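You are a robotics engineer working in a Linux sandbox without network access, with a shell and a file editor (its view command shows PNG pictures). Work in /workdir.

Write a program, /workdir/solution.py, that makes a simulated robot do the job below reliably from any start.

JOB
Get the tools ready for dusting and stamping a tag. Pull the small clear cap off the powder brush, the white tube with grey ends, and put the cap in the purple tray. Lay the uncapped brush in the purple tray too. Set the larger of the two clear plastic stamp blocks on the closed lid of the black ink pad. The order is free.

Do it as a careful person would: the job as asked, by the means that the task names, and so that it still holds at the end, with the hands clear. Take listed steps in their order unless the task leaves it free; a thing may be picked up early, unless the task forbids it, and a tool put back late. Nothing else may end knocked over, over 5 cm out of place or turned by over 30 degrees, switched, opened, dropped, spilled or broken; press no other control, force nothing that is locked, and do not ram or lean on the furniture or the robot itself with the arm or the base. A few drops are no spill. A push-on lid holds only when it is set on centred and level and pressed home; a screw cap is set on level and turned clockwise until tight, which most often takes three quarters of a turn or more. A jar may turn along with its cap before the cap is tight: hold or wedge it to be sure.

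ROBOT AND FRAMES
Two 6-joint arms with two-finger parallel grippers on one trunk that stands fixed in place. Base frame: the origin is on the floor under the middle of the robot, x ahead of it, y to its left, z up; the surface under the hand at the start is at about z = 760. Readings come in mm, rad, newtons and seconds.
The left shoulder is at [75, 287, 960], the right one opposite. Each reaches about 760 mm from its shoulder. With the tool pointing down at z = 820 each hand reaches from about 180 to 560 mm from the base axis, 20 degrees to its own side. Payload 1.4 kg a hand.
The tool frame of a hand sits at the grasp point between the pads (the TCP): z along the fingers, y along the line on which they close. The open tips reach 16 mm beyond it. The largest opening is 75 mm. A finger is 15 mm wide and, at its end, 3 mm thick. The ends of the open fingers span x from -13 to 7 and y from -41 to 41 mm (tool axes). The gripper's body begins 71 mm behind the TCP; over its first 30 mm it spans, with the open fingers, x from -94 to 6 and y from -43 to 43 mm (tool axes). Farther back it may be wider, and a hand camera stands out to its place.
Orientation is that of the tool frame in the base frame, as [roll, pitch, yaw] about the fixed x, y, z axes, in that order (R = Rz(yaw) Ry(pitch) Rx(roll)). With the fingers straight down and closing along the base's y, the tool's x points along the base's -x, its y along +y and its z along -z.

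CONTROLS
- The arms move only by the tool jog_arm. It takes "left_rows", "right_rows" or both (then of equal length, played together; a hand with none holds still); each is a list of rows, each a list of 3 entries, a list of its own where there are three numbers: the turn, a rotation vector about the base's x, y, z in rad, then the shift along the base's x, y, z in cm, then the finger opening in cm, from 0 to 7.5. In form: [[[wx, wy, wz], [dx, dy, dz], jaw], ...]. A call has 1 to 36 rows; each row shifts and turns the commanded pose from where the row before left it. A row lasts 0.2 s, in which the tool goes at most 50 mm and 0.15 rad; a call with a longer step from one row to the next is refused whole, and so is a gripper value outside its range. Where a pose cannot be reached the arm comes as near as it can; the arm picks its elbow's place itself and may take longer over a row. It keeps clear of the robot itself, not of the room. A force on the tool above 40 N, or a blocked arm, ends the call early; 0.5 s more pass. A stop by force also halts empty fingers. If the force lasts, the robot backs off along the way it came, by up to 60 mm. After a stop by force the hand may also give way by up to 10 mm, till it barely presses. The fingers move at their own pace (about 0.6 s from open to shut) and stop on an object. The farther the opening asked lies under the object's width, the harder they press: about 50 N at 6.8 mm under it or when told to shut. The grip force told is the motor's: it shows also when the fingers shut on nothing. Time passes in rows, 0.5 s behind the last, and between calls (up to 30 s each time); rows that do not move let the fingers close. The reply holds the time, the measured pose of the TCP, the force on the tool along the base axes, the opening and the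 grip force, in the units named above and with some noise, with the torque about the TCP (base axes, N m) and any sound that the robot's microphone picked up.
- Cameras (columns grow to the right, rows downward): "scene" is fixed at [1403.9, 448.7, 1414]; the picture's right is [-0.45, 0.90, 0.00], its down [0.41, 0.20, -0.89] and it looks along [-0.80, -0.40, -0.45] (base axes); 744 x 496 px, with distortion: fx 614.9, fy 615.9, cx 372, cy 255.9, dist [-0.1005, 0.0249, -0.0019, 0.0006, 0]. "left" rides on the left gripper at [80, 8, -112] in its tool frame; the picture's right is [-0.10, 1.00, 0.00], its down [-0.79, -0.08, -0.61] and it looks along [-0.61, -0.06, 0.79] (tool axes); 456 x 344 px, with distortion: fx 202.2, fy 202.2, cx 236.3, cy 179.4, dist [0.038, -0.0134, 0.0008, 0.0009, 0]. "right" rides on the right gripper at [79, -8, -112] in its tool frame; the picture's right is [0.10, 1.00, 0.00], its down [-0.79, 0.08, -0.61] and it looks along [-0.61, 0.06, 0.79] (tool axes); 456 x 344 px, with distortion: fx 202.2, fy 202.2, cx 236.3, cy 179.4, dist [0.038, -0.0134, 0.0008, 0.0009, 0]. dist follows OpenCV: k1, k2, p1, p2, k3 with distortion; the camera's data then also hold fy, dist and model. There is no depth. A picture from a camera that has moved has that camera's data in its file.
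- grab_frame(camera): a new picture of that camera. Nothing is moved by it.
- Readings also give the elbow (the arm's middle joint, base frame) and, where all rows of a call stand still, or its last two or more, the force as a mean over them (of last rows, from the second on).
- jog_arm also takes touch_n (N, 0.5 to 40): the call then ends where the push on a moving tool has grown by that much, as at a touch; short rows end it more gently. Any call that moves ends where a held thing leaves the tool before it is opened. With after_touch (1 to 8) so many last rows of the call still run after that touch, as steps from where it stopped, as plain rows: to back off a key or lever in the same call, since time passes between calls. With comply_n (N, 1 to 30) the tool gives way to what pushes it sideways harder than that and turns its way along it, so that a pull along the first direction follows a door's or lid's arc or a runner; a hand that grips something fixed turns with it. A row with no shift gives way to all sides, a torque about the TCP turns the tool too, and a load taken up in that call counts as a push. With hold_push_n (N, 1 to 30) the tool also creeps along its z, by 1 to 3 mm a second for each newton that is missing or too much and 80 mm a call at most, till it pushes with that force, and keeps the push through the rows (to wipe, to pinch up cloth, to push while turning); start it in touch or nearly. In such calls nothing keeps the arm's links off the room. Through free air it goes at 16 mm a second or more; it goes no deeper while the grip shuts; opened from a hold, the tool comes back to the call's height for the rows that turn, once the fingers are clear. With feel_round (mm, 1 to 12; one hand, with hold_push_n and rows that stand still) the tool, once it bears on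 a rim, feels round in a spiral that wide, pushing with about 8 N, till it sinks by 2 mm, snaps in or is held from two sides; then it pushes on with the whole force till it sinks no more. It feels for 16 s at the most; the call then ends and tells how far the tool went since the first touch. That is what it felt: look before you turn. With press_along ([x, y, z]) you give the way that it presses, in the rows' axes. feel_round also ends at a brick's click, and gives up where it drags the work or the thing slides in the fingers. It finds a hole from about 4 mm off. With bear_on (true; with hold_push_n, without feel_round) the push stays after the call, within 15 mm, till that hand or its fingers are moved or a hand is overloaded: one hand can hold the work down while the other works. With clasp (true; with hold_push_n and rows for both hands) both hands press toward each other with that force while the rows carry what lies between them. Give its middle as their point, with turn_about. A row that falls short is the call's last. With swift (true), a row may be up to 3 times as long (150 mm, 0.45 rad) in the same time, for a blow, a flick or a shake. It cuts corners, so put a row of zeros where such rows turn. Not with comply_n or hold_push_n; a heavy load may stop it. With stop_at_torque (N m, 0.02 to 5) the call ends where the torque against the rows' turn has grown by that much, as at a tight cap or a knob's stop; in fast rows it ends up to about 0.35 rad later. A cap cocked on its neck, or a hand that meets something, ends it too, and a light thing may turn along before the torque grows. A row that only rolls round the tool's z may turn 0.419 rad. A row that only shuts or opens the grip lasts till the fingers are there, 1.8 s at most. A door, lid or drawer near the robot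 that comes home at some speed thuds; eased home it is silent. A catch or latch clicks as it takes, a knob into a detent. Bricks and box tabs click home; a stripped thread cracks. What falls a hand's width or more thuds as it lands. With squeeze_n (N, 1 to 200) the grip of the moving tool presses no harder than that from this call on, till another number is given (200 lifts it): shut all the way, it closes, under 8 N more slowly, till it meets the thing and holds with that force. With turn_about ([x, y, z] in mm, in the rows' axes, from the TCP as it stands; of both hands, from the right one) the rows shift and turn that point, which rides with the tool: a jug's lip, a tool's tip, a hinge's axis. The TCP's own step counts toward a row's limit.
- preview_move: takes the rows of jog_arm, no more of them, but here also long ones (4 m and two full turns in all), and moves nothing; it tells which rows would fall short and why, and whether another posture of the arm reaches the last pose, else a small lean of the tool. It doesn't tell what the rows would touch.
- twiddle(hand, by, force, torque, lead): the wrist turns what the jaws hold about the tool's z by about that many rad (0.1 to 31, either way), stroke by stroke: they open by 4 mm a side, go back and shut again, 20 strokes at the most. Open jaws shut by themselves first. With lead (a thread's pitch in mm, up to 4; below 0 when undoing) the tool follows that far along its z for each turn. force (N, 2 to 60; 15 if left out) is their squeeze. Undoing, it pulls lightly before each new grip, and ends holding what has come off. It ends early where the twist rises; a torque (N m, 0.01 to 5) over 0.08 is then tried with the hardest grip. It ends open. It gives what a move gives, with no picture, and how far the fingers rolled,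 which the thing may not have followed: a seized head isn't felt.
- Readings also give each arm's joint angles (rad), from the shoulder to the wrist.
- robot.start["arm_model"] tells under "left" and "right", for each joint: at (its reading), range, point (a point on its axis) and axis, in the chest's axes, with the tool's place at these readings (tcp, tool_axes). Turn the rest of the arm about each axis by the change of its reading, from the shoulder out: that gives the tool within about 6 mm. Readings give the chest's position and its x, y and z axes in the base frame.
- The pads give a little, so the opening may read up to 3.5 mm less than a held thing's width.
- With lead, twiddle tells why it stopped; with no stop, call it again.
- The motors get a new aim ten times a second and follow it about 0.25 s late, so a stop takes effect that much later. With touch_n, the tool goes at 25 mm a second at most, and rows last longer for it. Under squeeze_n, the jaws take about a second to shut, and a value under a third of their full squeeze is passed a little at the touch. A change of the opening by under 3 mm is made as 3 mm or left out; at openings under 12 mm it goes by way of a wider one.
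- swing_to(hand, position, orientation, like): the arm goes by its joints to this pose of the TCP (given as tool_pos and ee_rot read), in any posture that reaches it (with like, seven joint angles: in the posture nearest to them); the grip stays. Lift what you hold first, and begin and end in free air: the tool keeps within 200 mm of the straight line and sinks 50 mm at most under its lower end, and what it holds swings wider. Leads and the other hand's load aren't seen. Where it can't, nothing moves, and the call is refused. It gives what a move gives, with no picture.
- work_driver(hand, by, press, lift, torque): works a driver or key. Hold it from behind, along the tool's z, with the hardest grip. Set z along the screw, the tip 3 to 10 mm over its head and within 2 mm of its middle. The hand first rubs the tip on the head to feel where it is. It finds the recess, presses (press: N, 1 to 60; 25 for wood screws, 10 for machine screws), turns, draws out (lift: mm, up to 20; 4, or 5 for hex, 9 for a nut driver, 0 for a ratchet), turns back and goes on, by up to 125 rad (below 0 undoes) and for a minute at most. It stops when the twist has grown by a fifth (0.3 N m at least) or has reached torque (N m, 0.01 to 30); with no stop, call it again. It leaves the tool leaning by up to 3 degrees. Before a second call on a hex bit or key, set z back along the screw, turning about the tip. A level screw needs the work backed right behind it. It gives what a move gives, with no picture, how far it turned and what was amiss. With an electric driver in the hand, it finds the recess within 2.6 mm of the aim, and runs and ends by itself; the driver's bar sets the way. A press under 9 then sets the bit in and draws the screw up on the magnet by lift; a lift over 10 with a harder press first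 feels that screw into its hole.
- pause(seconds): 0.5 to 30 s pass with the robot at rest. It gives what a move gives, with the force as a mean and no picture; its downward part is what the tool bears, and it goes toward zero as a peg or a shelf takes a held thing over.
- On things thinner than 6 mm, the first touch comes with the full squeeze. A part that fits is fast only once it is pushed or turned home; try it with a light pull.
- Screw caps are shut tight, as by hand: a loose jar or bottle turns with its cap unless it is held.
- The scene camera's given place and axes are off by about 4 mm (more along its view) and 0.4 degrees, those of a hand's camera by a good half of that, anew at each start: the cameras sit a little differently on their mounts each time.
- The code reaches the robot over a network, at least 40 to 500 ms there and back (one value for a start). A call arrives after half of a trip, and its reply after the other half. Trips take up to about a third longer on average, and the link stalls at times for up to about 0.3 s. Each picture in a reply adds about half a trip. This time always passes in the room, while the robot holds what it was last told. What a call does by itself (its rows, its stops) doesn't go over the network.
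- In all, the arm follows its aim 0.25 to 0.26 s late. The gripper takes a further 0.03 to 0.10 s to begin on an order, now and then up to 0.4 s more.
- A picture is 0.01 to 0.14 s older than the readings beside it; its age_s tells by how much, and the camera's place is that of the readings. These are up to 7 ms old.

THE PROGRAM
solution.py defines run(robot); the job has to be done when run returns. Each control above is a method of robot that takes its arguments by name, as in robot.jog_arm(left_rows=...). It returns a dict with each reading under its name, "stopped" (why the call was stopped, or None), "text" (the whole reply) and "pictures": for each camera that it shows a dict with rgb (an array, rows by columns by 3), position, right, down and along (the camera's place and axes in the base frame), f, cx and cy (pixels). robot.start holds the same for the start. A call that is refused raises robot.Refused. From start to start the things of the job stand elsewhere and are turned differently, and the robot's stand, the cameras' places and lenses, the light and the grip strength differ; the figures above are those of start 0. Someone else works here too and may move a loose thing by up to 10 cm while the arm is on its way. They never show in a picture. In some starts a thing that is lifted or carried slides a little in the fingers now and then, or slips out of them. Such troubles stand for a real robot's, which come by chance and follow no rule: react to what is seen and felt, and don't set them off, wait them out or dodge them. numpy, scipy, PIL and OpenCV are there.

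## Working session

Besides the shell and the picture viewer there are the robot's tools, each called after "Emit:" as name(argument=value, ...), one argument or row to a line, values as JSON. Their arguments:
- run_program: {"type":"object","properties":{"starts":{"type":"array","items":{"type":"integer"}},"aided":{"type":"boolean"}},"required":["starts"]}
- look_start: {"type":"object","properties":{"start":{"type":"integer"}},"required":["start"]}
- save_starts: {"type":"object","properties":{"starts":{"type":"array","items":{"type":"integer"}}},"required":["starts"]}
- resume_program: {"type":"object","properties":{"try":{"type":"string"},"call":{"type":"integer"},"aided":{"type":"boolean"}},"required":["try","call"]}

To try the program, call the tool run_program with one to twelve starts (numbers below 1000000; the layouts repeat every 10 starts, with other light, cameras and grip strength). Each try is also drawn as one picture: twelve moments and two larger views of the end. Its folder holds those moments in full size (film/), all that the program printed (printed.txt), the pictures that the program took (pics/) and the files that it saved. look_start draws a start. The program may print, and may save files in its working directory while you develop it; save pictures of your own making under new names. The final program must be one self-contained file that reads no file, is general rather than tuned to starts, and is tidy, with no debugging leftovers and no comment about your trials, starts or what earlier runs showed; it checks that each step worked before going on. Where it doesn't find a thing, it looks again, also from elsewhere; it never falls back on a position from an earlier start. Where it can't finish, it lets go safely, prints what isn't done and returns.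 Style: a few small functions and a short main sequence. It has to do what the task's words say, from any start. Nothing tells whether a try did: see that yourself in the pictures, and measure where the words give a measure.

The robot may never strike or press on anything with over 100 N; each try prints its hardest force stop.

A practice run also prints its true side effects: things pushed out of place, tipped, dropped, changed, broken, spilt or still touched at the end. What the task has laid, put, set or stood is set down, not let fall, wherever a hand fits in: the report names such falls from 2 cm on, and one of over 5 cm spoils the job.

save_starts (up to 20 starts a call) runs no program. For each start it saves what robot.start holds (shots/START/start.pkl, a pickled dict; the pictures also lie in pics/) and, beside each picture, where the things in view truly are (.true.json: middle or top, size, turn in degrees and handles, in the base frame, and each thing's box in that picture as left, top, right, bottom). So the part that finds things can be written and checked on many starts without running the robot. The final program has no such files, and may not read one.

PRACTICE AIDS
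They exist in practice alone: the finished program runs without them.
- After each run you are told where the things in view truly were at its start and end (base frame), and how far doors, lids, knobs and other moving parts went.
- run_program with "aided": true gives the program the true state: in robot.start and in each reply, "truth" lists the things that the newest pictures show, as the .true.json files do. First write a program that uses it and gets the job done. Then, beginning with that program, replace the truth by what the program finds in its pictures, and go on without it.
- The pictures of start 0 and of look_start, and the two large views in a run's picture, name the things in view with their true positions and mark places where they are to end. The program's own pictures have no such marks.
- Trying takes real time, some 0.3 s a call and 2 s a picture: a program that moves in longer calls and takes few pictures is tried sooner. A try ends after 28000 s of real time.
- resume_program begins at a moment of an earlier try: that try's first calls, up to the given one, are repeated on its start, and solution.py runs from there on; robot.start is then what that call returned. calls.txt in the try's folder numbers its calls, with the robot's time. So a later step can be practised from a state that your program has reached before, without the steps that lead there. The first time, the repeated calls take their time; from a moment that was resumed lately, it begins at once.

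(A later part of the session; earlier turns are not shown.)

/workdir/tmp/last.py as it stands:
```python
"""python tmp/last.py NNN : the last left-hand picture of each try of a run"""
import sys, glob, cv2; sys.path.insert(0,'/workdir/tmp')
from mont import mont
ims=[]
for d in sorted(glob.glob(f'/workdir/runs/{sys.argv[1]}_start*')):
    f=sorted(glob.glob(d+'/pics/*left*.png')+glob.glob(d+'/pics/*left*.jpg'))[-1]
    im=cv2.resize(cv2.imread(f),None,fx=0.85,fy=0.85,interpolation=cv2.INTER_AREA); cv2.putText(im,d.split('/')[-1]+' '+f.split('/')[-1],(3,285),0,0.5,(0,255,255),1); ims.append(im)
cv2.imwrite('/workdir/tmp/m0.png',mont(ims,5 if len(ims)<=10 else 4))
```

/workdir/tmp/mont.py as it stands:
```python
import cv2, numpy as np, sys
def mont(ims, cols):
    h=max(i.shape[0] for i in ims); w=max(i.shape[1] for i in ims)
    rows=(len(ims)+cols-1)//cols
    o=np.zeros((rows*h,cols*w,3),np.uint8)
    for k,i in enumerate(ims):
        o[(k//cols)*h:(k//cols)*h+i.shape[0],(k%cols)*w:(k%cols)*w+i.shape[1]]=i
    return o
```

Emit:
run_program(
  starts=[160,161,162,163,164,165,166,167,168,169],
)

```text
start 160: the program ran to its end; ended at 261 s after 150 calls; force stops 0; side effects: none; picture: runs/042_start160/film.png
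truly, at the start (base frame, mm): anti-static powder brush middle [472.0, -137.0, 776.0], turned -143.0 degrees; powder tray top [607.0, 162.0, 763.0], turned 83.0 degrees; large clear stamp middle [394.0, -18.0, 766.0], turned 178.0 degrees; ink pad lid middle [290.0, -191.0, 772.0], turned -135.0 degrees; watermark ink pad middle [290.0, -191.0, 767.0], turned -135.0 degrees; brush cap middle [494.0, -187.0, 774.0], turned -143.0 degrees; powder tray middle [607.0, 162.0, 770.0], turned 83.0 degrees; heat tool switch middle [531.0, -357.0, 792.0], turned to -0.0 degrees (shut 0.0, open -22.0); heat tool middle [539.0, -397.0, 792.0], turned -35.0 degrees; cross-lock tweezers middle [507.0, -493.0, 770.0], turned -51.0 degrees; tweezer arm middle [489.0, -485.0, 768.0], turned to -0.0 degrees (shut 0.0, open 4.0)
truly, at the end (base frame, mm): anti-static powder brush middle [628.0, 160.0, 779.0], turned 146.0 degrees; powder tray top [605.0, 161.0, 763.0], turned 84.0 degrees; large clear stamp middle [287.0, -193.0, 784.0], turned -148.0 degrees; ink pad lid middle [290.0, -191.0, 772.0], turned -135.0 degrees; watermark ink pad middle [290.0, -191.0, 767.0], turned -135.0 degrees; heat tool switch middle [531.0, -357.0, 792.0], turned to -0.0 degrees (shut 0.0, open -22.0); heat tool middle [539.0, -397.0, 792.0], turned -35.0 degrees; tweezer arm middle [489.0, -485.0, 768.0], turned to -0.0 degrees (shut 0.0, open 4.0); cross-lock tweezers middle [507.0, -493.0, 770.0], turned -51.0 degrees; gel pen middle [162.0, -621.0, 764.0], turned -137.0 degrees; heat tool cord middle [399.0, -616.0, 768.0]; wire stand middle [593.0, -435.0, 773.0], turned to -0.0 degrees (shut 0.0, open 62.0); gel pen middle [226.0, -705.0, 764.0], turned -128.0 degrees; card strip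 middle [35.0, -672.0, 760.0], turned -132.0 degrees; card strip middle [81.0, -718.0, 760.0], turned -137.0 degrees; brush cap middle [578.0, 117.0, 778.0], turned -38.0 degrees
truly, parts that move: heat tool switch turns from 0 (shut) to -22 (open) degrees: -0 at the start, -0 to -0 on the way, -0 at the end; tweezer arm turns from 0 (shut) to 4 (open) degrees: -0 at the start, -0 to -0 on the way, -0 at the end; wire stand turns from 0 (shut) to 62 (open) degrees: -0 at the start, -0 to -0 on the way, -0 at the end; left powder box latch turns from 0 (shut) to 100 (open) degrees: -0 at the start, -0 to -0 on the way, -0 at the end; right powder box latch turns from 0 (shut) to 100 (open) degrees: -0 at the start, -0 to -0 on the way, -0 at the end

start 161: the program ran to its end; ended at 243 s after 161 calls; force stops 0; side effects: none; picture: runs/042_start161/film.png
truly, at the start (base frame, mm): anti-static powder brush middle [542.0, -137.0, 776.0], turned -143.0 degrees; powder tray top [682.0, 103.0, 763.0], turned 21.0 degrees; large clear stamp middle [257.0, -128.0, 766.0], turned -96.0 degrees; ink pad lid middle [361.0, -191.0, 772.0], turned -135.0 degrees; watermark ink pad middle [361.0, -191.0, 767.0], turned -135.0 degrees; brush cap middle [565.0, -187.0, 774.0], turned -143.0 degrees; heat tool switch middle [602.0, -357.0, 792.0], turned to -0.0 degrees (shut 0.0, open -22.0); heat tool middle [610.0, -397.0, 792.0], turned -35.0 degrees; tweezer arm middle [560.0, -485.0, 768.0], turned to -0.0 degrees (shut 0.0, open 4.0); cross-lock tweezers middle [577.0, -493.0, 770.0], turned -51.0 degrees; wire stand middle [663.0, -435.0, 773.0], turned to -0.0 degrees (shut 0.0, open 62.0)
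truly, at the end (base frame, mm): anti-static powder brush middle [692.0, 81.0, 779.0], turned 159.0 degrees; powder tray top [686.0, 103.0, 763.0], turned 21.0 degrees; large clear stamp middle [359.0, -193.0, 784.0], turned -103.0 degrees; ink pad lid middle [361.0, -191.0, 772.0], turned -135.0 degrees; watermark ink pad middle [361.0, -191.0, 767.0], turned -135.0 degrees; gel pen middle [233.0, -621.0, 764.0], turned -137.0 degrees; tweezer arm middle [560.0, -485.0, 768.0], turned to -0.0 degrees (shut 0.0, open 4.0); heat tool cord middle [470.0, -616.0, 768.0]; cross-lock tweezers middle [577.0, -493.0, 770.0], turned -51.0 degrees; heat tool middle [610.0, -397.0, 792.0], turned -35.0 degrees; heat tool switch middle [602.0, -357.0, 792.0], turned to -0.0 degrees (shut 0.0, open -22.0); gel pen middle [296.0, -705.0, 764.0], turned -128.0 degrees; card strip middle [106.0, -672.0, 760.0], turned -132.0 degrees; card strip middle [152.0, -718.0, 760.0], turned -137.0 degrees; wire stand middle [663.0, -435.0, 773.0], turned to -0.0 degrees (shut 0.0, open 62.0)
truly, parts that move: heat tool switch turns from 0 (shut) to -22 (open) degrees: -0 at the start, -0 to -0 on the way, -0 at the end; tweezer arm turns from 0 (shut) to 4 (open) degrees: -0 at the start, -0 to -0 on the way, -0 at the end; wire stand turns from 0 (shut) to 62 (open) degrees: -0 at the start, -0 to -0 on the way, -0 at the end; right powder box latch turns from 0 (shut) to 100 (open) degrees: -0 at the start, -0 to -0 on the way, -0 at the end; left powder box latch turns from 0 (shut) to 100 (open) degrees: -0 at the start, -0 to -0 on the way, -0 at the end
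Setback while trying to set the large stamp on the ink pad: the large stamp has moved

start 162: the program ran to its end; ended at 249 s after 164 calls; force stops 0; side effects: none; picture: runs/042_start162/film.png
truly, at the start (base frame, mm): anti-static powder brush middle [542.0, -137.0, 776.0], turned -143.0 degrees; powder tray top [636.0, 232.0, 763.0], turned 42.0 degrees; large clear stamp middle [397.0, -76.0, 766.0], turned 100.0 degrees; ink pad lid middle [361.0, -191.0, 772.0], turned -135.0 degrees; gel pen middle [233.0, -621.0, 764.0], turned -137.0 degrees; gel pen middle [296.0, -705.0, 764.0], turned -128.0 degrees; heat tool cord middle [470.0, -616.0, 768.0]; card strip middle [106.0, -672.0, 760.0], turned -132.0 degrees; card strip middle [152.0, -718.0, 760.0], turned -137.0 degrees; watermark ink pad middle [361.0, -191.0, 767.0], turned -135.0 degrees; tweezer arm middle [560.0, -485.0, 768.0], turned to -0.0 degrees (shut 0.0, open 4.0); cross-lock tweezers middle [577.0, -493.0, 770.0], turned -51.0 degrees; heat tool middle [610.0, -397.0, 792.0], turned -35.0 degrees; heat tool switch middle [602.0, -357.0, 792.0], turned to -0.0 degrees (shut 0.0, open -22.0); powder tray middle [636.0, 232.0, 770.0], turned 42.0 degrees; punch lever middle [318.0, -855.0, 818.0], turned to -0.0 degrees (shut 0.0, open 18.0)
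truly, at the end (base frame, mm): anti-static powder brush middle [649.0, 212.0, 779.0], turned -75.0 degrees; powder tray top [637.0, 232.0, 763.0], turned 42.0 degrees; large clear stamp middle [360.0, -192.0, 784.0], turned 104.0 degrees; ink pad lid middle [361.0, -191.0, 772.0], turned -135.0 degrees; watermark ink pad middle [361.0, -191.0, 767.0], turned -135.0 degrees; gel pen middle [233.0, -621.0, 764.0], turned -137.0 degrees; tweezer arm middle [560.0, -485.0, 768.0], turned to -0.0 degrees (shut 0.0, open 4.0); heat tool cord middle [470.0, -616.0, 768.0]; cross-lock tweezers middle [577.0, -493.0, 770.0], turned -51.0 degrees; heat tool middle [610.0, -397.0, 792.0], turned -35.0 degrees; heat tool switch middle [602.0, -357.0, 792.0], turned to -0.0 degrees (shut 0.0, open -22.0); gel pen middle [296.0, -705.0, 764.0], turned -128.0 degrees; card strip middle [106.0, -672.0, 760.0], turned -132.0 degrees; brush cap middle [583.0, 218.0, 778.0], turned -47.0 degrees; card strip middle [152.0, -718.0, 760.0], turned -137.0 degrees; wire stand middle [663.0, -435.0, 773.0], turned to -0.0 degrees (shut 0.0, open 62.0)
truly, parts that move: tweezer arm turns from 0 (shut) to 4 (open) degrees: -0 at the start, -0 to -0 on the way, -0 at the end; heat tool switch turns from 0 (shut) to -22 (open) degrees: -0 at the start, -0 to -0 on the way, -0 at the end; punch lever turns from 0 (shut) to 18 (open) degrees: -0 at the start, -0 to -0 on the way, -0 at the end; wire stand turns from 0 (shut) to 62 (open) degrees: -0 at the start, -0 to -0 on the way, -0 at the end; right powder box latch turns from 0 (shut) to 100 (open) degrees: -0 at the start, -0 to -0 on the way, -0 at the end; left powder box latch turns from 0 (shut) to 100 (open) degrees: -0 at the start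, -0 to -0 on the way, -0 at the end
Setback while trying to set the large stamp on the ink pad: the large stamp is not where it was

start 163: the program ran to its end; ended at 217 s after 143 calls; force stops 0; side effects: none; picture: runs/042_start163/film.png
truly, at the start (base frame, mm): anti-static powder brush middle [472.0, -137.0, 776.0], turned -143.0 degrees; powder tray top [532.0, 168.0, 763.0], turned -21.0 degrees; large clear stamp middle [369.0, 47.0, 766.0], turned -142.0 degrees; ink pad lid middle [290.0, -191.0, 772.0], turned -135.0 degrees; gel pen middle [162.0, -621.0, 764.0], turned -137.0 degrees; heat tool cord middle [399.0, -616.0, 768.0]; tweezer arm middle [489.0, -485.0, 768.0], turned to -0.0 degrees (shut 0.0, open 4.0); cross-lock tweezers middle [507.0, -493.0, 770.0], turned -51.0 degrees; powder tray middle [532.0, 168.0, 770.0], turned -21.0 degrees; gel pen middle [226.0, -704.0, 764.0], turned -128.0 degrees; heat tool middle [539.0, -397.0, 792.0], turned -35.0 degrees; heat tool switch middle [531.0, -357.0, 792.0], turned to -0.0 degrees (shut 0.0, open -22.0); watermark ink pad middle [290.0, -191.0, 767.0], turned -135.0 degrees; card strip middle [35.0, -672.0, 760.0], turned -132.0 degrees; card strip middle [81.0, -718.0, 760.0], turned -137.0 degrees; wire stand middle [593.0, -435.0, 773.0], turned to -0.0 degrees (shut 0.0, open 62.0)
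truly, at the end (base frame, mm): anti-static powder brush middle [533.0, 172.0, 779.0], turned -121.0 degrees; powder tray top [531.0, 168.0, 763.0], turned -21.0 degrees; large clear stamp middle [285.0, -193.0, 784.0], turned -139.0 degrees; ink pad lid middle [290.0, -191.0, 772.0], turned -135.0 degrees; watermark ink pad middle [290.0, -191.0, 767.0], turned -135.0 degrees; tweezer arm middle [489.0, -485.0, 768.0], turned to -0.0 degrees (shut 0.0, open 4.0); heat tool middle [539.0, -397.0, 792.0], turned -35.0 degrees; heat tool switch middle [531.0, -357.0, 792.0], turned to -0.0 degrees (shut 0.0, open -22.0); cross-lock tweezers middle [507.0, -493.0, 770.0], turned -51.0 degrees; gel pen middle [162.0, -621.0, 764.0], turned -137.0 degrees; heat tool cord middle [399.0, -616.0, 768.0]; brush cap middle [475.0, 163.0, 778.0], turned -84.0 degrees; wire stand middle [593.0, -435.0, 773.0], turned to -0.0 degrees (shut 0.0, open 62.0); gel pen middle [226.0, -704.0, 764.0], turned -128.0 degrees; powder tray middle [531.0, 168.0, 770.0], turned -21.0 degrees; card strip middle [35.0, -672.0, 760.0], turned -132.0 degrees
truly, parts that move: tweezer arm turns from 0 (shut) to 4 (open) degrees: -0 at the start, -0 to -0 on the way, -0 at the end; heat tool switch turns from 0 (shut) to -22 (open) degrees: -0 at the start, -0 to -0 on the way, -0 at the end; wire stand turns from 0 (shut) to 62 (open) degrees: -0 at the start, -0 to -0 on the way, -0 at the end; left powder box latch turns from 0 (shut) to 100 (open) degrees: -0 at the start, -0 to -0 on the way, -0 at the end; right powder box latch turns from 0 (shut) to 100 (open) degrees: -0 at the start, -0 to -0 on the way, -0 at the end

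start 164: the program ran to its end; ended at 269 s after 156 calls; force stops 0; side effects: none; picture: runs/042_start164/film.png
truly, at the start (base frame, mm): anti-static powder brush middle [542.0, -66.0, 776.0], turned -143.0 degrees; powder tray top [662.0, 228.0, 763.0], turned 59.0 degrees; large clear stamp middle [392.0, 82.0, 766.0], turned 131.0 degrees; ink pad lid middle [361.0, -120.0, 772.0], turned -135.0 degrees; gel pen middle [233.0, -550.0, 764.0], turned -137.0 degrees; gel pen middle [296.0, -634.0, 764.0], turned -128.0 degrees; heat tool cord middle [470.0, -545.0, 768.0]; card strip middle [106.0, -601.0, 760.0], turned -132.0 degrees; card strip middle [152.0, -647.0, 760.0], turned -137.0 degrees; tweezer arm middle [560.0, -414.0, 768.0], turned to -0.0 degrees (shut 0.0, open 4.0); cross-lock tweezers middle [577.0, -422.0, 770.0], turned -51.0 degrees; watermark ink pad middle [361.0, -120.0, 767.0], turned -135.0 degrees; punch lever middle [318.0, -785.0, 818.0], turned to -0.0 degrees (shut 0.0, open 18.0); heat tool middle [610.0, -326.0, 792.0], turned -35.0 degrees; circle punch middle [317.0, -784.0, 785.0], turned 135.0 degrees; heat tool switch middle [602.0, -286.0, 792.0], turned to -0.0 degrees (shut 0.0, open -22.0)
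truly, at the end (base frame, mm): anti-static powder brush middle [672.0, 220.0, 779.0], turned -52.0 degrees; powder tray top [660.0, 232.0, 763.0], turned 59.0 degrees; large clear stamp middle [357.0, -122.0, 784.0], turned 130.0 degrees; ink pad lid middle [359.0, -119.0, 772.0], turned -135.0 degrees; gel pen middle [233.0, -550.0, 764.0], turned -137.0 degrees; heat tool cord middle [470.0, -545.0, 768.0]; watermark ink pad middle [359.0, -119.0, 767.0], turned -135.0 degrees; gel pen middle [296.0, -634.0, 764.0], turned -128.0 degrees; card strip middle [106.0, -601.0, 760.0], turned -132.0 degrees; tweezer arm middle [560.0, -414.0, 768.0], turned to -0.0 degrees (shut 0.0, open 4.0); card strip middle [152.0, -647.0, 760.0], turned -137.0 degrees; cross-lock tweezers middle [577.0, -422.0, 770.0], turned -51.0 degrees; heat tool middle [610.0, -326.0, 792.0], turned -35.0 degrees; heat tool switch middle [602.0, -286.0, 792.0], turned to -0.0 degrees (shut 0.0, open -22.0); brush cap middle [613.0, 200.0, 778.0], turned -42.0 degrees; wire stand middle [663.0, -364.0, 773.0], turned to -0.0 degrees (shut 0.0, open 62.0)
truly, parts that move: tweezer arm turns from 0 (shut) to 4 (open) degrees: -0 at the start, -0 to -0 on the way, -0 at the end; punch lever turns from 0 (shut) to 18 (open) degrees: -0 at the start, -0 to -0 on the way, -0 at the end; heat tool switch turns from 0 (shut) to -22 (open) degrees: -0 at the start, -0 to -0 on the way, -0 at the end; wire stand turns from 0 (shut) to 62 (open) degrees: -0 at the start, -0 to -0 on the way, -0 at the end; right powder box latch turns from 0 (shut) to 100 (open) degrees: -0 at the start, -0 to -0 on the way, -0 at the end; left powder box latch turns from 0 (shut) to 100 (open) degrees: -0 at the start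, -0 to -0 on the way, -0 at the end

start 165: the program ran to its end; ended at 212 s after 157 calls; force stops 0; side effects: none; picture: runs/042_start165/film.png
truly, at the start (base frame, mm): anti-static powder brush middle [472.0, -66.0, 776.0], turned -143.0 degrees; powder tray top [540.0, 130.0, 763.0], turned 162.0 degrees; large clear stamp middle [267.0, 26.0, 766.0], turned -31.0 degrees; ink pad lid middle [290.0, -120.0, 772.0], turned -135.0 degrees; gel pen middle [162.0, -550.0, 764.0], turned -137.0 degrees; heat tool cord middle [399.0, -545.0, 768.0]; gel pen middle [226.0, -634.0, 764.0], turned -128.0 degrees; tweezer arm middle [489.0, -414.0, 768.0], turned to -0.0 degrees (shut 0.0, open 4.0); cross-lock tweezers middle [507.0, -422.0, 770.0], turned -51.0 degrees; powder tray middle [540.0, 130.0, 770.0], turned 162.0 degrees; watermark ink pad middle [290.0, -120.0, 767.0], turned -135.0 degrees; card strip middle [81.0, -647.0, 760.0], turned -137.0 degrees; card strip middle [35.0, -601.0, 760.0], turned -132.0 degrees; heat tool middle [539.0, -326.0, 792.0], turned -35.0 degrees; punch lever middle [247.0, -785.0, 818.0], turned to -0.0 degrees (shut 0.0, open 18.0); heat tool switch middle [531.0, -286.0, 792.0], turned to -0.0 degrees (shut 0.0, open -22.0)
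truly, at the end (base frame, mm): anti-static powder brush middle [543.0, 149.0, 779.0], turned 94.0 degrees; powder tray top [541.0, 137.0, 763.0], turned 162.0 degrees; large clear stamp middle [291.0, -121.0, 784.0], turned -31.0 degrees; ink pad lid middle [292.0, -121.0, 772.0], turned -135.0 degrees; gel pen middle [162.0, -550.0, 764.0], turned -137.0 degrees; heat tool cord middle [399.0, -545.0, 768.0]; tweezer arm middle [489.0, -414.0, 768.0], turned to -0.0 degrees (shut 0.0, open 4.0); cross-lock tweezers middle [507.0, -422.0, 770.0], turned -51.0 degrees; heat tool middle [539.0, -326.0, 792.0], turned -35.0 degrees; watermark ink pad middle [292.0, -121.0, 767.0], turned -135.0 degrees; heat tool switch middle [531.0, -286.0, 792.0], turned to -0.0 degrees (shut 0.0, open -22.0); gel pen middle [226.0, -634.0, 764.0], turned -128.0 degrees; wire stand middle [593.0, -364.0, 773.0], turned to -0.0 degrees (shut 0.0, open 62.0); brush cap middle [484.0, 130.0, 778.0], turned -91.0 degrees; card strip middle [35.0, -601.0, 760.0], turned -132.0 degrees; card strip middle [81.0, -647.0, 760.0], turned -137.0 degrees
truly, parts that move: tweezer arm turns from 0 (shut) to 4 (open) degrees: -0 at the start, -0 to -0 on the way, -0 at the end; punch lever turns from 0 (shut) to 18 (open) degrees: -0 at the start, -0 to -0 on the way, -0 at the end; heat tool switch turns from 0 (shut) to -22 (open) degrees: -0 at the start, -0 to -0 on the way, -0 at the end; wire stand turns from 0 (shut) to 62 (open) degrees: -0 at the start, -0 to -0 on the way, -0 at the end; right powder box latch turns from 0 (shut) to 100 (open) degrees: -0 at the start, -0 to -0 on the way, -0 at the end; left powder box latch turns from 0 (shut) to 100 (open) degrees: -0 at the start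, -0 to -0 on the way, -0 at the end

start 166: the program ran to its end; ended at 211 s after 144 calls; force stops 0; side effects: none; picture: runs/042_start166/film.png
truly, at the start (base frame, mm): anti-static powder brush middle [507.0, -102.0, 776.0], turned -143.0 degrees; powder tray top [589.0, 244.0, 763.0], turned -159.0 degrees; large clear stamp middle [366.0, 47.0, 766.0], turned 91.0 degrees; ink pad lid middle [325.0, -155.0, 772.0], turned -135.0 degrees; gel pen middle [197.0, -585.0, 764.0], turned -137.0 degrees; heat tool cord middle [434.0, -581.0, 768.0]; gel pen middle [261.0, -669.0, 764.0], turned -128.0 degrees; tweezer arm middle [525.0, -450.0, 768.0], turned to -0.0 degrees (shut 0.0, open 4.0); cross-lock tweezers middle [542.0, -458.0, 770.0], turned -51.0 degrees; card strip middle [71.0, -636.0, 760.0], turned -132.0 degrees; card strip middle [117.0, -682.0, 760.0], turned -137.0 degrees; heat tool middle [575.0, -362.0, 792.0], turned -35.0 degrees; watermark ink pad middle [325.0, -155.0, 767.0], turned -135.0 degrees; heat tool switch middle [566.0, -321.0, 792.0], turned to -0.0 degrees (shut 0.0, open -22.0); powder tray middle [589.0, 244.0, 770.0], turned -159.0 degrees; punch lever middle [283.0, -820.0, 818.0], turned to -0.0 degrees (shut 0.0, open 18.0)
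truly, at the end (base frame, mm): anti-static powder brush middle [581.0, 264.0, 779.0], turned 117.0 degrees; powder tray top [591.0, 244.0, 763.0], turned -159.0 degrees; large clear stamp middle [324.0, -150.0, 784.0], turned 94.0 degrees; ink pad lid middle [326.0, -152.0, 772.0], turned -135.0 degrees; gel pen middle [197.0, -585.0, 764.0], turned -137.0 degrees; watermark ink pad middle [326.0, -152.0, 767.0], turned -135.0 degrees; heat tool cord middle [434.0, -581.0, 768.0]; tweezer arm middle [525.0, -450.0, 768.0], turned to -0.0 degrees (shut 0.0, open 4.0); cross-lock tweezers middle [542.0, -458.0, 770.0], turned -51.0 degrees; heat tool middle [575.0, -362.0, 792.0], turned -35.0 degrees; heat tool switch middle [566.0, -321.0, 792.0], turned to -0.0 degrees (shut 0.0, open -22.0); gel pen middle [261.0, -669.0, 764.0], turned -128.0 degrees; brush cap middle [552.0, 203.0, 778.0], turned -37.0 degrees; card strip middle [71.0, -636.0, 760.0], turned -132.0 degrees; card strip middle [117.0, -682.0, 760.0], turned -137.0 degrees; powder tray middle [591.0, 244.0, 770.0], turned -159.0 degrees
truly, parts that move: tweezer arm turns from 0 (shut) to 4 (open) degrees: -0 at the start, -0 to -0 on the way, -0 at the end; heat tool switch turns from 0 (shut) to -22 (open) degrees: -0 at the start, -0 to -0 on the way, -0 at the end; punch lever turns from 0 (shut) to 18 (open) degrees: -0 at the start, -0 to -0 on the way, -0 at the end; left powder box latch turns from 0 (shut) to 100 (open) degrees: -0 at the start, -0 to -0 on the way, -0 at the end; wire stand turns from 0 (shut) to 62 (open) degrees: -0 at the start, -0 to -0 on the way, -0 at the end; right powder box latch turns from 0 (shut) to 100 (open) degrees: -0 at the start, -0 to -0 on the way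, -0 at the end

start 167: the program ran to its end; ended at 255 s after 149 calls; force stops 0; side effects: none; picture: runs/042_start167/film.png
truly, at the start (base frame, mm): anti-static powder brush middle [507.0, -173.0, 776.0], turned -143.0 degrees; powder tray top [655.0, 92.0, 763.0], turned -116.0 degrees; large clear stamp middle [237.0, -139.0, 766.0], turned 121.0 degrees; ink pad lid middle [325.0, -226.0, 772.0], turned -135.0 degrees; watermark ink pad middle [325.0, -226.0, 767.0], turned -135.0 degrees; brush cap middle [529.0, -222.0, 774.0], turned -143.0 degrees; heat tool switch middle [566.0, -392.0, 792.0], turned to -0.0 degrees (shut 0.0, open -22.0); heat tool middle [575.0, -432.0, 792.0], turned -35.0 degrees; cross-lock tweezers middle [542.0, -528.0, 770.0], turned -51.0 degrees; tweezer arm middle [525.0, -520.0, 768.0], turned to -0.0 degrees (shut 0.0, open 4.0); wire stand middle [628.0, -470.0, 773.0], turned to -0.0 degrees (shut 0.0, open 62.0); powder tray middle [655.0, 92.0, 770.0], turned -116.0 degrees
truly, at the end (base frame, mm): anti-static powder brush middle [684.0, 80.0, 779.0], turned -30.0 degrees; powder tray top [657.0, 92.0, 763.0], turned -116.0 degrees; large clear stamp middle [323.0, -226.0, 784.0], turned 122.0 degrees; ink pad lid middle [325.0, -224.0, 772.0], turned -135.0 degrees; watermark ink pad middle [325.0, -224.0, 767.0], turned -135.0 degrees; heat tool switch middle [566.0, -392.0, 792.0], turned to -0.0 degrees (shut 0.0, open -22.0); heat tool middle [575.0, -432.0, 792.0], turned -35.0 degrees; gel pen middle [197.0, -656.0, 764.0], turned -137.0 degrees; tweezer arm middle [525.0, -520.0, 768.0], turned to -0.0 degrees (shut 0.0, open 4.0); heat tool cord middle [434.0, -651.0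, 768.0]; gel pen middle [261.0, -740.0, 764.0], turned -128.0 degrees; wire stand middle [628.0, -470.0, 773.0], turned to -0.0 degrees (shut 0.0, open 62.0); card strip middle [71.0, -707.0, 760.0], turned -132.0 degrees; card strip middle [117.0, -753.0, 760.0], turned -137.0 degrees
truly, parts that move: heat tool switch turns from 0 (shut) to -22 (open) degrees: -0 at the start, -0 to -0 on the way, -0 at the end; tweezer arm turns from 0 (shut) to 4 (open) degrees: -0 at the start, -0 to -0 on the way, -0 at the end; wire stand turns from 0 (shut) to 62 (open) degrees: -0 at the start, -0 to -0 on the way, -0 at the end; right powder box latch turns from 0 (shut) to 100 (open) degrees: -0 at the start, -0 to -0 on the way, -0 at the end; left powder box latch turns from 0 (shut) to 100 (open) degrees: -0 at the start, -0 to -0 on the way, -0 at the end

start 168: the program ran to its end; ended at 254 s after 152 calls; force stops 0; side effects: none; picture: runs/042_start168/film.png
truly, at the start (base frame, mm): anti-static powder brush middle [507.0, -102.0, 776.0], turned -143.0 degrees; powder tray top [517.0, 173.0, 763.0], turned 125.0 degrees; large clear stamp middle [254.0, -90.0, 766.0], turned -107.0 degrees; ink pad lid middle [325.0, -155.0, 772.0], turned -135.0 degrees; watermark ink pad middle [325.0, -155.0, 767.0], turned -135.0 degrees; brush cap middle [529.0, -151.0, 774.0], turned -143.0 degrees; powder tray middle [517.0, 173.0, 770.0], turned 125.0 degrees; heat tool switch middle [566.0, -321.0, 792.0], turned to -0.0 degrees (shut 0.0, open -22.0); heat tool middle [575.0, -362.0, 792.0], turned -35.0 degrees; cross-lock tweezers middle [542.0, -458.0, 770.0], turned -51.0 degrees; tweezer arm middle [525.0, -450.0, 768.0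], turned to -0.0 degrees (shut 0.0, open 4.0)
truly, at the end (base frame, mm): anti-static powder brush middle [532.0, 179.0, 779.0], turned -138.0 degrees; powder tray top [517.0, 173.0, 763.0], turned 125.0 degrees; large clear stamp middle [326.0, -156.0, 784.0], turned -103.0 degrees; ink pad lid middle [324.0, -155.0, 772.0], turned -135.0 degrees; gel pen middle [197.0, -585.0, 764.0], turned -137.0 degrees; watermark ink pad middle [324.0, -155.0, 767.0], turned -135.0 degrees; brush cap middle [468.0, 200.0, 778.0], turned -91.0 degrees; heat tool cord middle [434.0, -581.0, 768.0]; tweezer arm middle [525.0, -450.0, 768.0], turned to -0.0 degrees (shut 0.0, open 4.0); cross-lock tweezers middle [542.0, -458.0, 770.0], turned -51.0 degrees; heat tool middle [575.0, -362.0, 792.0], turned -35.0 degrees; heat tool switch middle [566.0, -321.0, 792.0], turned to -0.0 degrees (shut 0.0, open -22.0); gel pen middle [261.0, -669.0, 764.0], turned -128.0 degrees; powder tray middle [517.0, 173.0, 770.0], turned 125.0 degrees; card strip middle [71.0, -636.0, 760.0], turned -132.0 degrees; card strip middle [117.0, -682.0, 760.0], turned -137.0 degrees
truly, parts that move: heat tool switch turns from 0 (shut) to -22 (open) degrees: -0 at the start, -0 to -0 on the way, -0 at the end; tweezer arm turns from 0 (shut) to 4 (open) degrees: -0 at the start, -0 to -0 on the way, -0 at the end; wire stand turns from 0 (shut) to 62 (open) degrees: -0 at the start, -0 to -0 on the way, -0 at the end; right powder box latch turns from 0 (shut) to 100 (open) degrees: -0 at the start, -0 to -0 on the way, -0 at the end; left powder box latch turns from 0 (shut) to 100 (open) degrees: -0 at the start, -0 to -0 on the way, -0 at the end

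start 169: the program ran to its end; ended at 225 s after 154 calls; force stops 0; side effects: none; picture: runs/042_start169/film.png
truly, at the start (base frame, mm): anti-static powder brush middle [472.0, -137.0, 776.0], turned -143.0 degrees; powder tray top [626.0, 128.0, 763.0], turned -145.0 degrees; large clear stamp middle [386.0, 28.0, 766.0], turned 72.0 degrees; ink pad lid middle [290.0, -191.0, 772.0], turned -135.0 degrees; gel pen middle [162.0, -621.0, 764.0], turned -137.0 degrees; heat tool cord middle [399.0, -616.0, 768.0]; gel pen middle [226.0, -704.0, 764.0], turned -128.0 degrees; tweezer arm middle [489.0, -485.0, 768.0], turned to -0.0 degrees (shut 0.0, open 4.0); cross-lock tweezers middle [507.0, -493.0, 770.0], turned -51.0 degrees; heat tool middle [539.0, -397.0, 792.0], turned -35.0 degrees; card strip middle [35.0, -672.0, 760.0], turned -132.0 degrees; heat tool switch middle [531.0, -357.0, 792.0], turned to -0.0 degrees (shut 0.0, open -22.0); card strip middle [81.0, -718.0, 760.0], turned -137.0 degrees; watermark ink pad middle [290.0, -191.0, 767.0], turned -135.0 degrees; wire stand middle [593.0, -435.0, 773.0], turned to -0.0 degrees (shut 0.0, open 62.0); powder tray middle [626.0, 128.0, 770.0], turned -145.0 degrees
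truly, at the end (base frame, mm): anti-static powder brush middle [635.0, 119.0, 779.0], turned 134.0 degrees; powder tray top [630.0, 132.0, 763.0], turned -144.0 degrees; large clear stamp middle [285.0, -192.0, 784.0], turned 77.0 degrees; ink pad lid middle [290.0, -191.0, 772.0], turned -135.0 degrees; watermark ink pad middle [290.0, -191.0, 767.0], turned -135.0 degrees; tweezer arm middle [489.0, -485.0, 768.0], turned to -0.0 degrees (shut 0.0, open 4.0); cross-lock tweezers middle [507.0, -493.0, 770.0], turned -51.0 degrees; heat tool middle [539.0, -397.0, 792.0], turned -35.0 degrees; heat tool switch middle [531.0, -357.0, 792.0], turned to -0.0 degrees (shut 0.0, open -22.0); gel pen middle [162.0, -621.0, 764.0], turned -137.0 degrees; heat tool cord middle [399.0, -616.0, 768.0]; wire stand middle [593.0, -435.0, 773.0], turned to -0.0 degrees (shut 0.0, open 62.0); gel pen middle [226.0, -704.0, 764.0], turned -128.0 degrees; card strip middle [35.0, -672.0, 760.0], turned -132.0 degrees; card strip middle [81.0, -718.0, 760.0], turned -137.0 degrees; brush cap middle [573.0, 130.0, 778.0], turned -22.0 degrees
truly, parts that move: tweezer arm turns from 0 (shut) to 4 (open) degrees: -0 at the start, -0 to -0 on the way, -0 at the end; heat tool switch turns from 0 (shut) to -22 (open) degrees: -0 at the start, -0 to -0 on the way, -0 at the end; wire stand turns from 0 (shut) to 62 (open) degrees: -0 at the start, -0 to -0 on the way, -0 at the end; punch lever turns from 0 (shut) to 18 (open) degrees: -0 at the start, -0 to -0 on the way, -0 at the end; left powder box latch turns from 0 (shut) to 100 (open) degrees: -0 at the start, -0 to -0 on the way, -0 at the end; right powder box latch turns from 0 (shut) to 100 (open) degrees: -0 at the start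, -0 to -0 on the way, -0 at the end
```

```bash
cd /workdir && OMP_NUM_THREADS=1 python tmp/last.py 042
```

```text
(no output)
```

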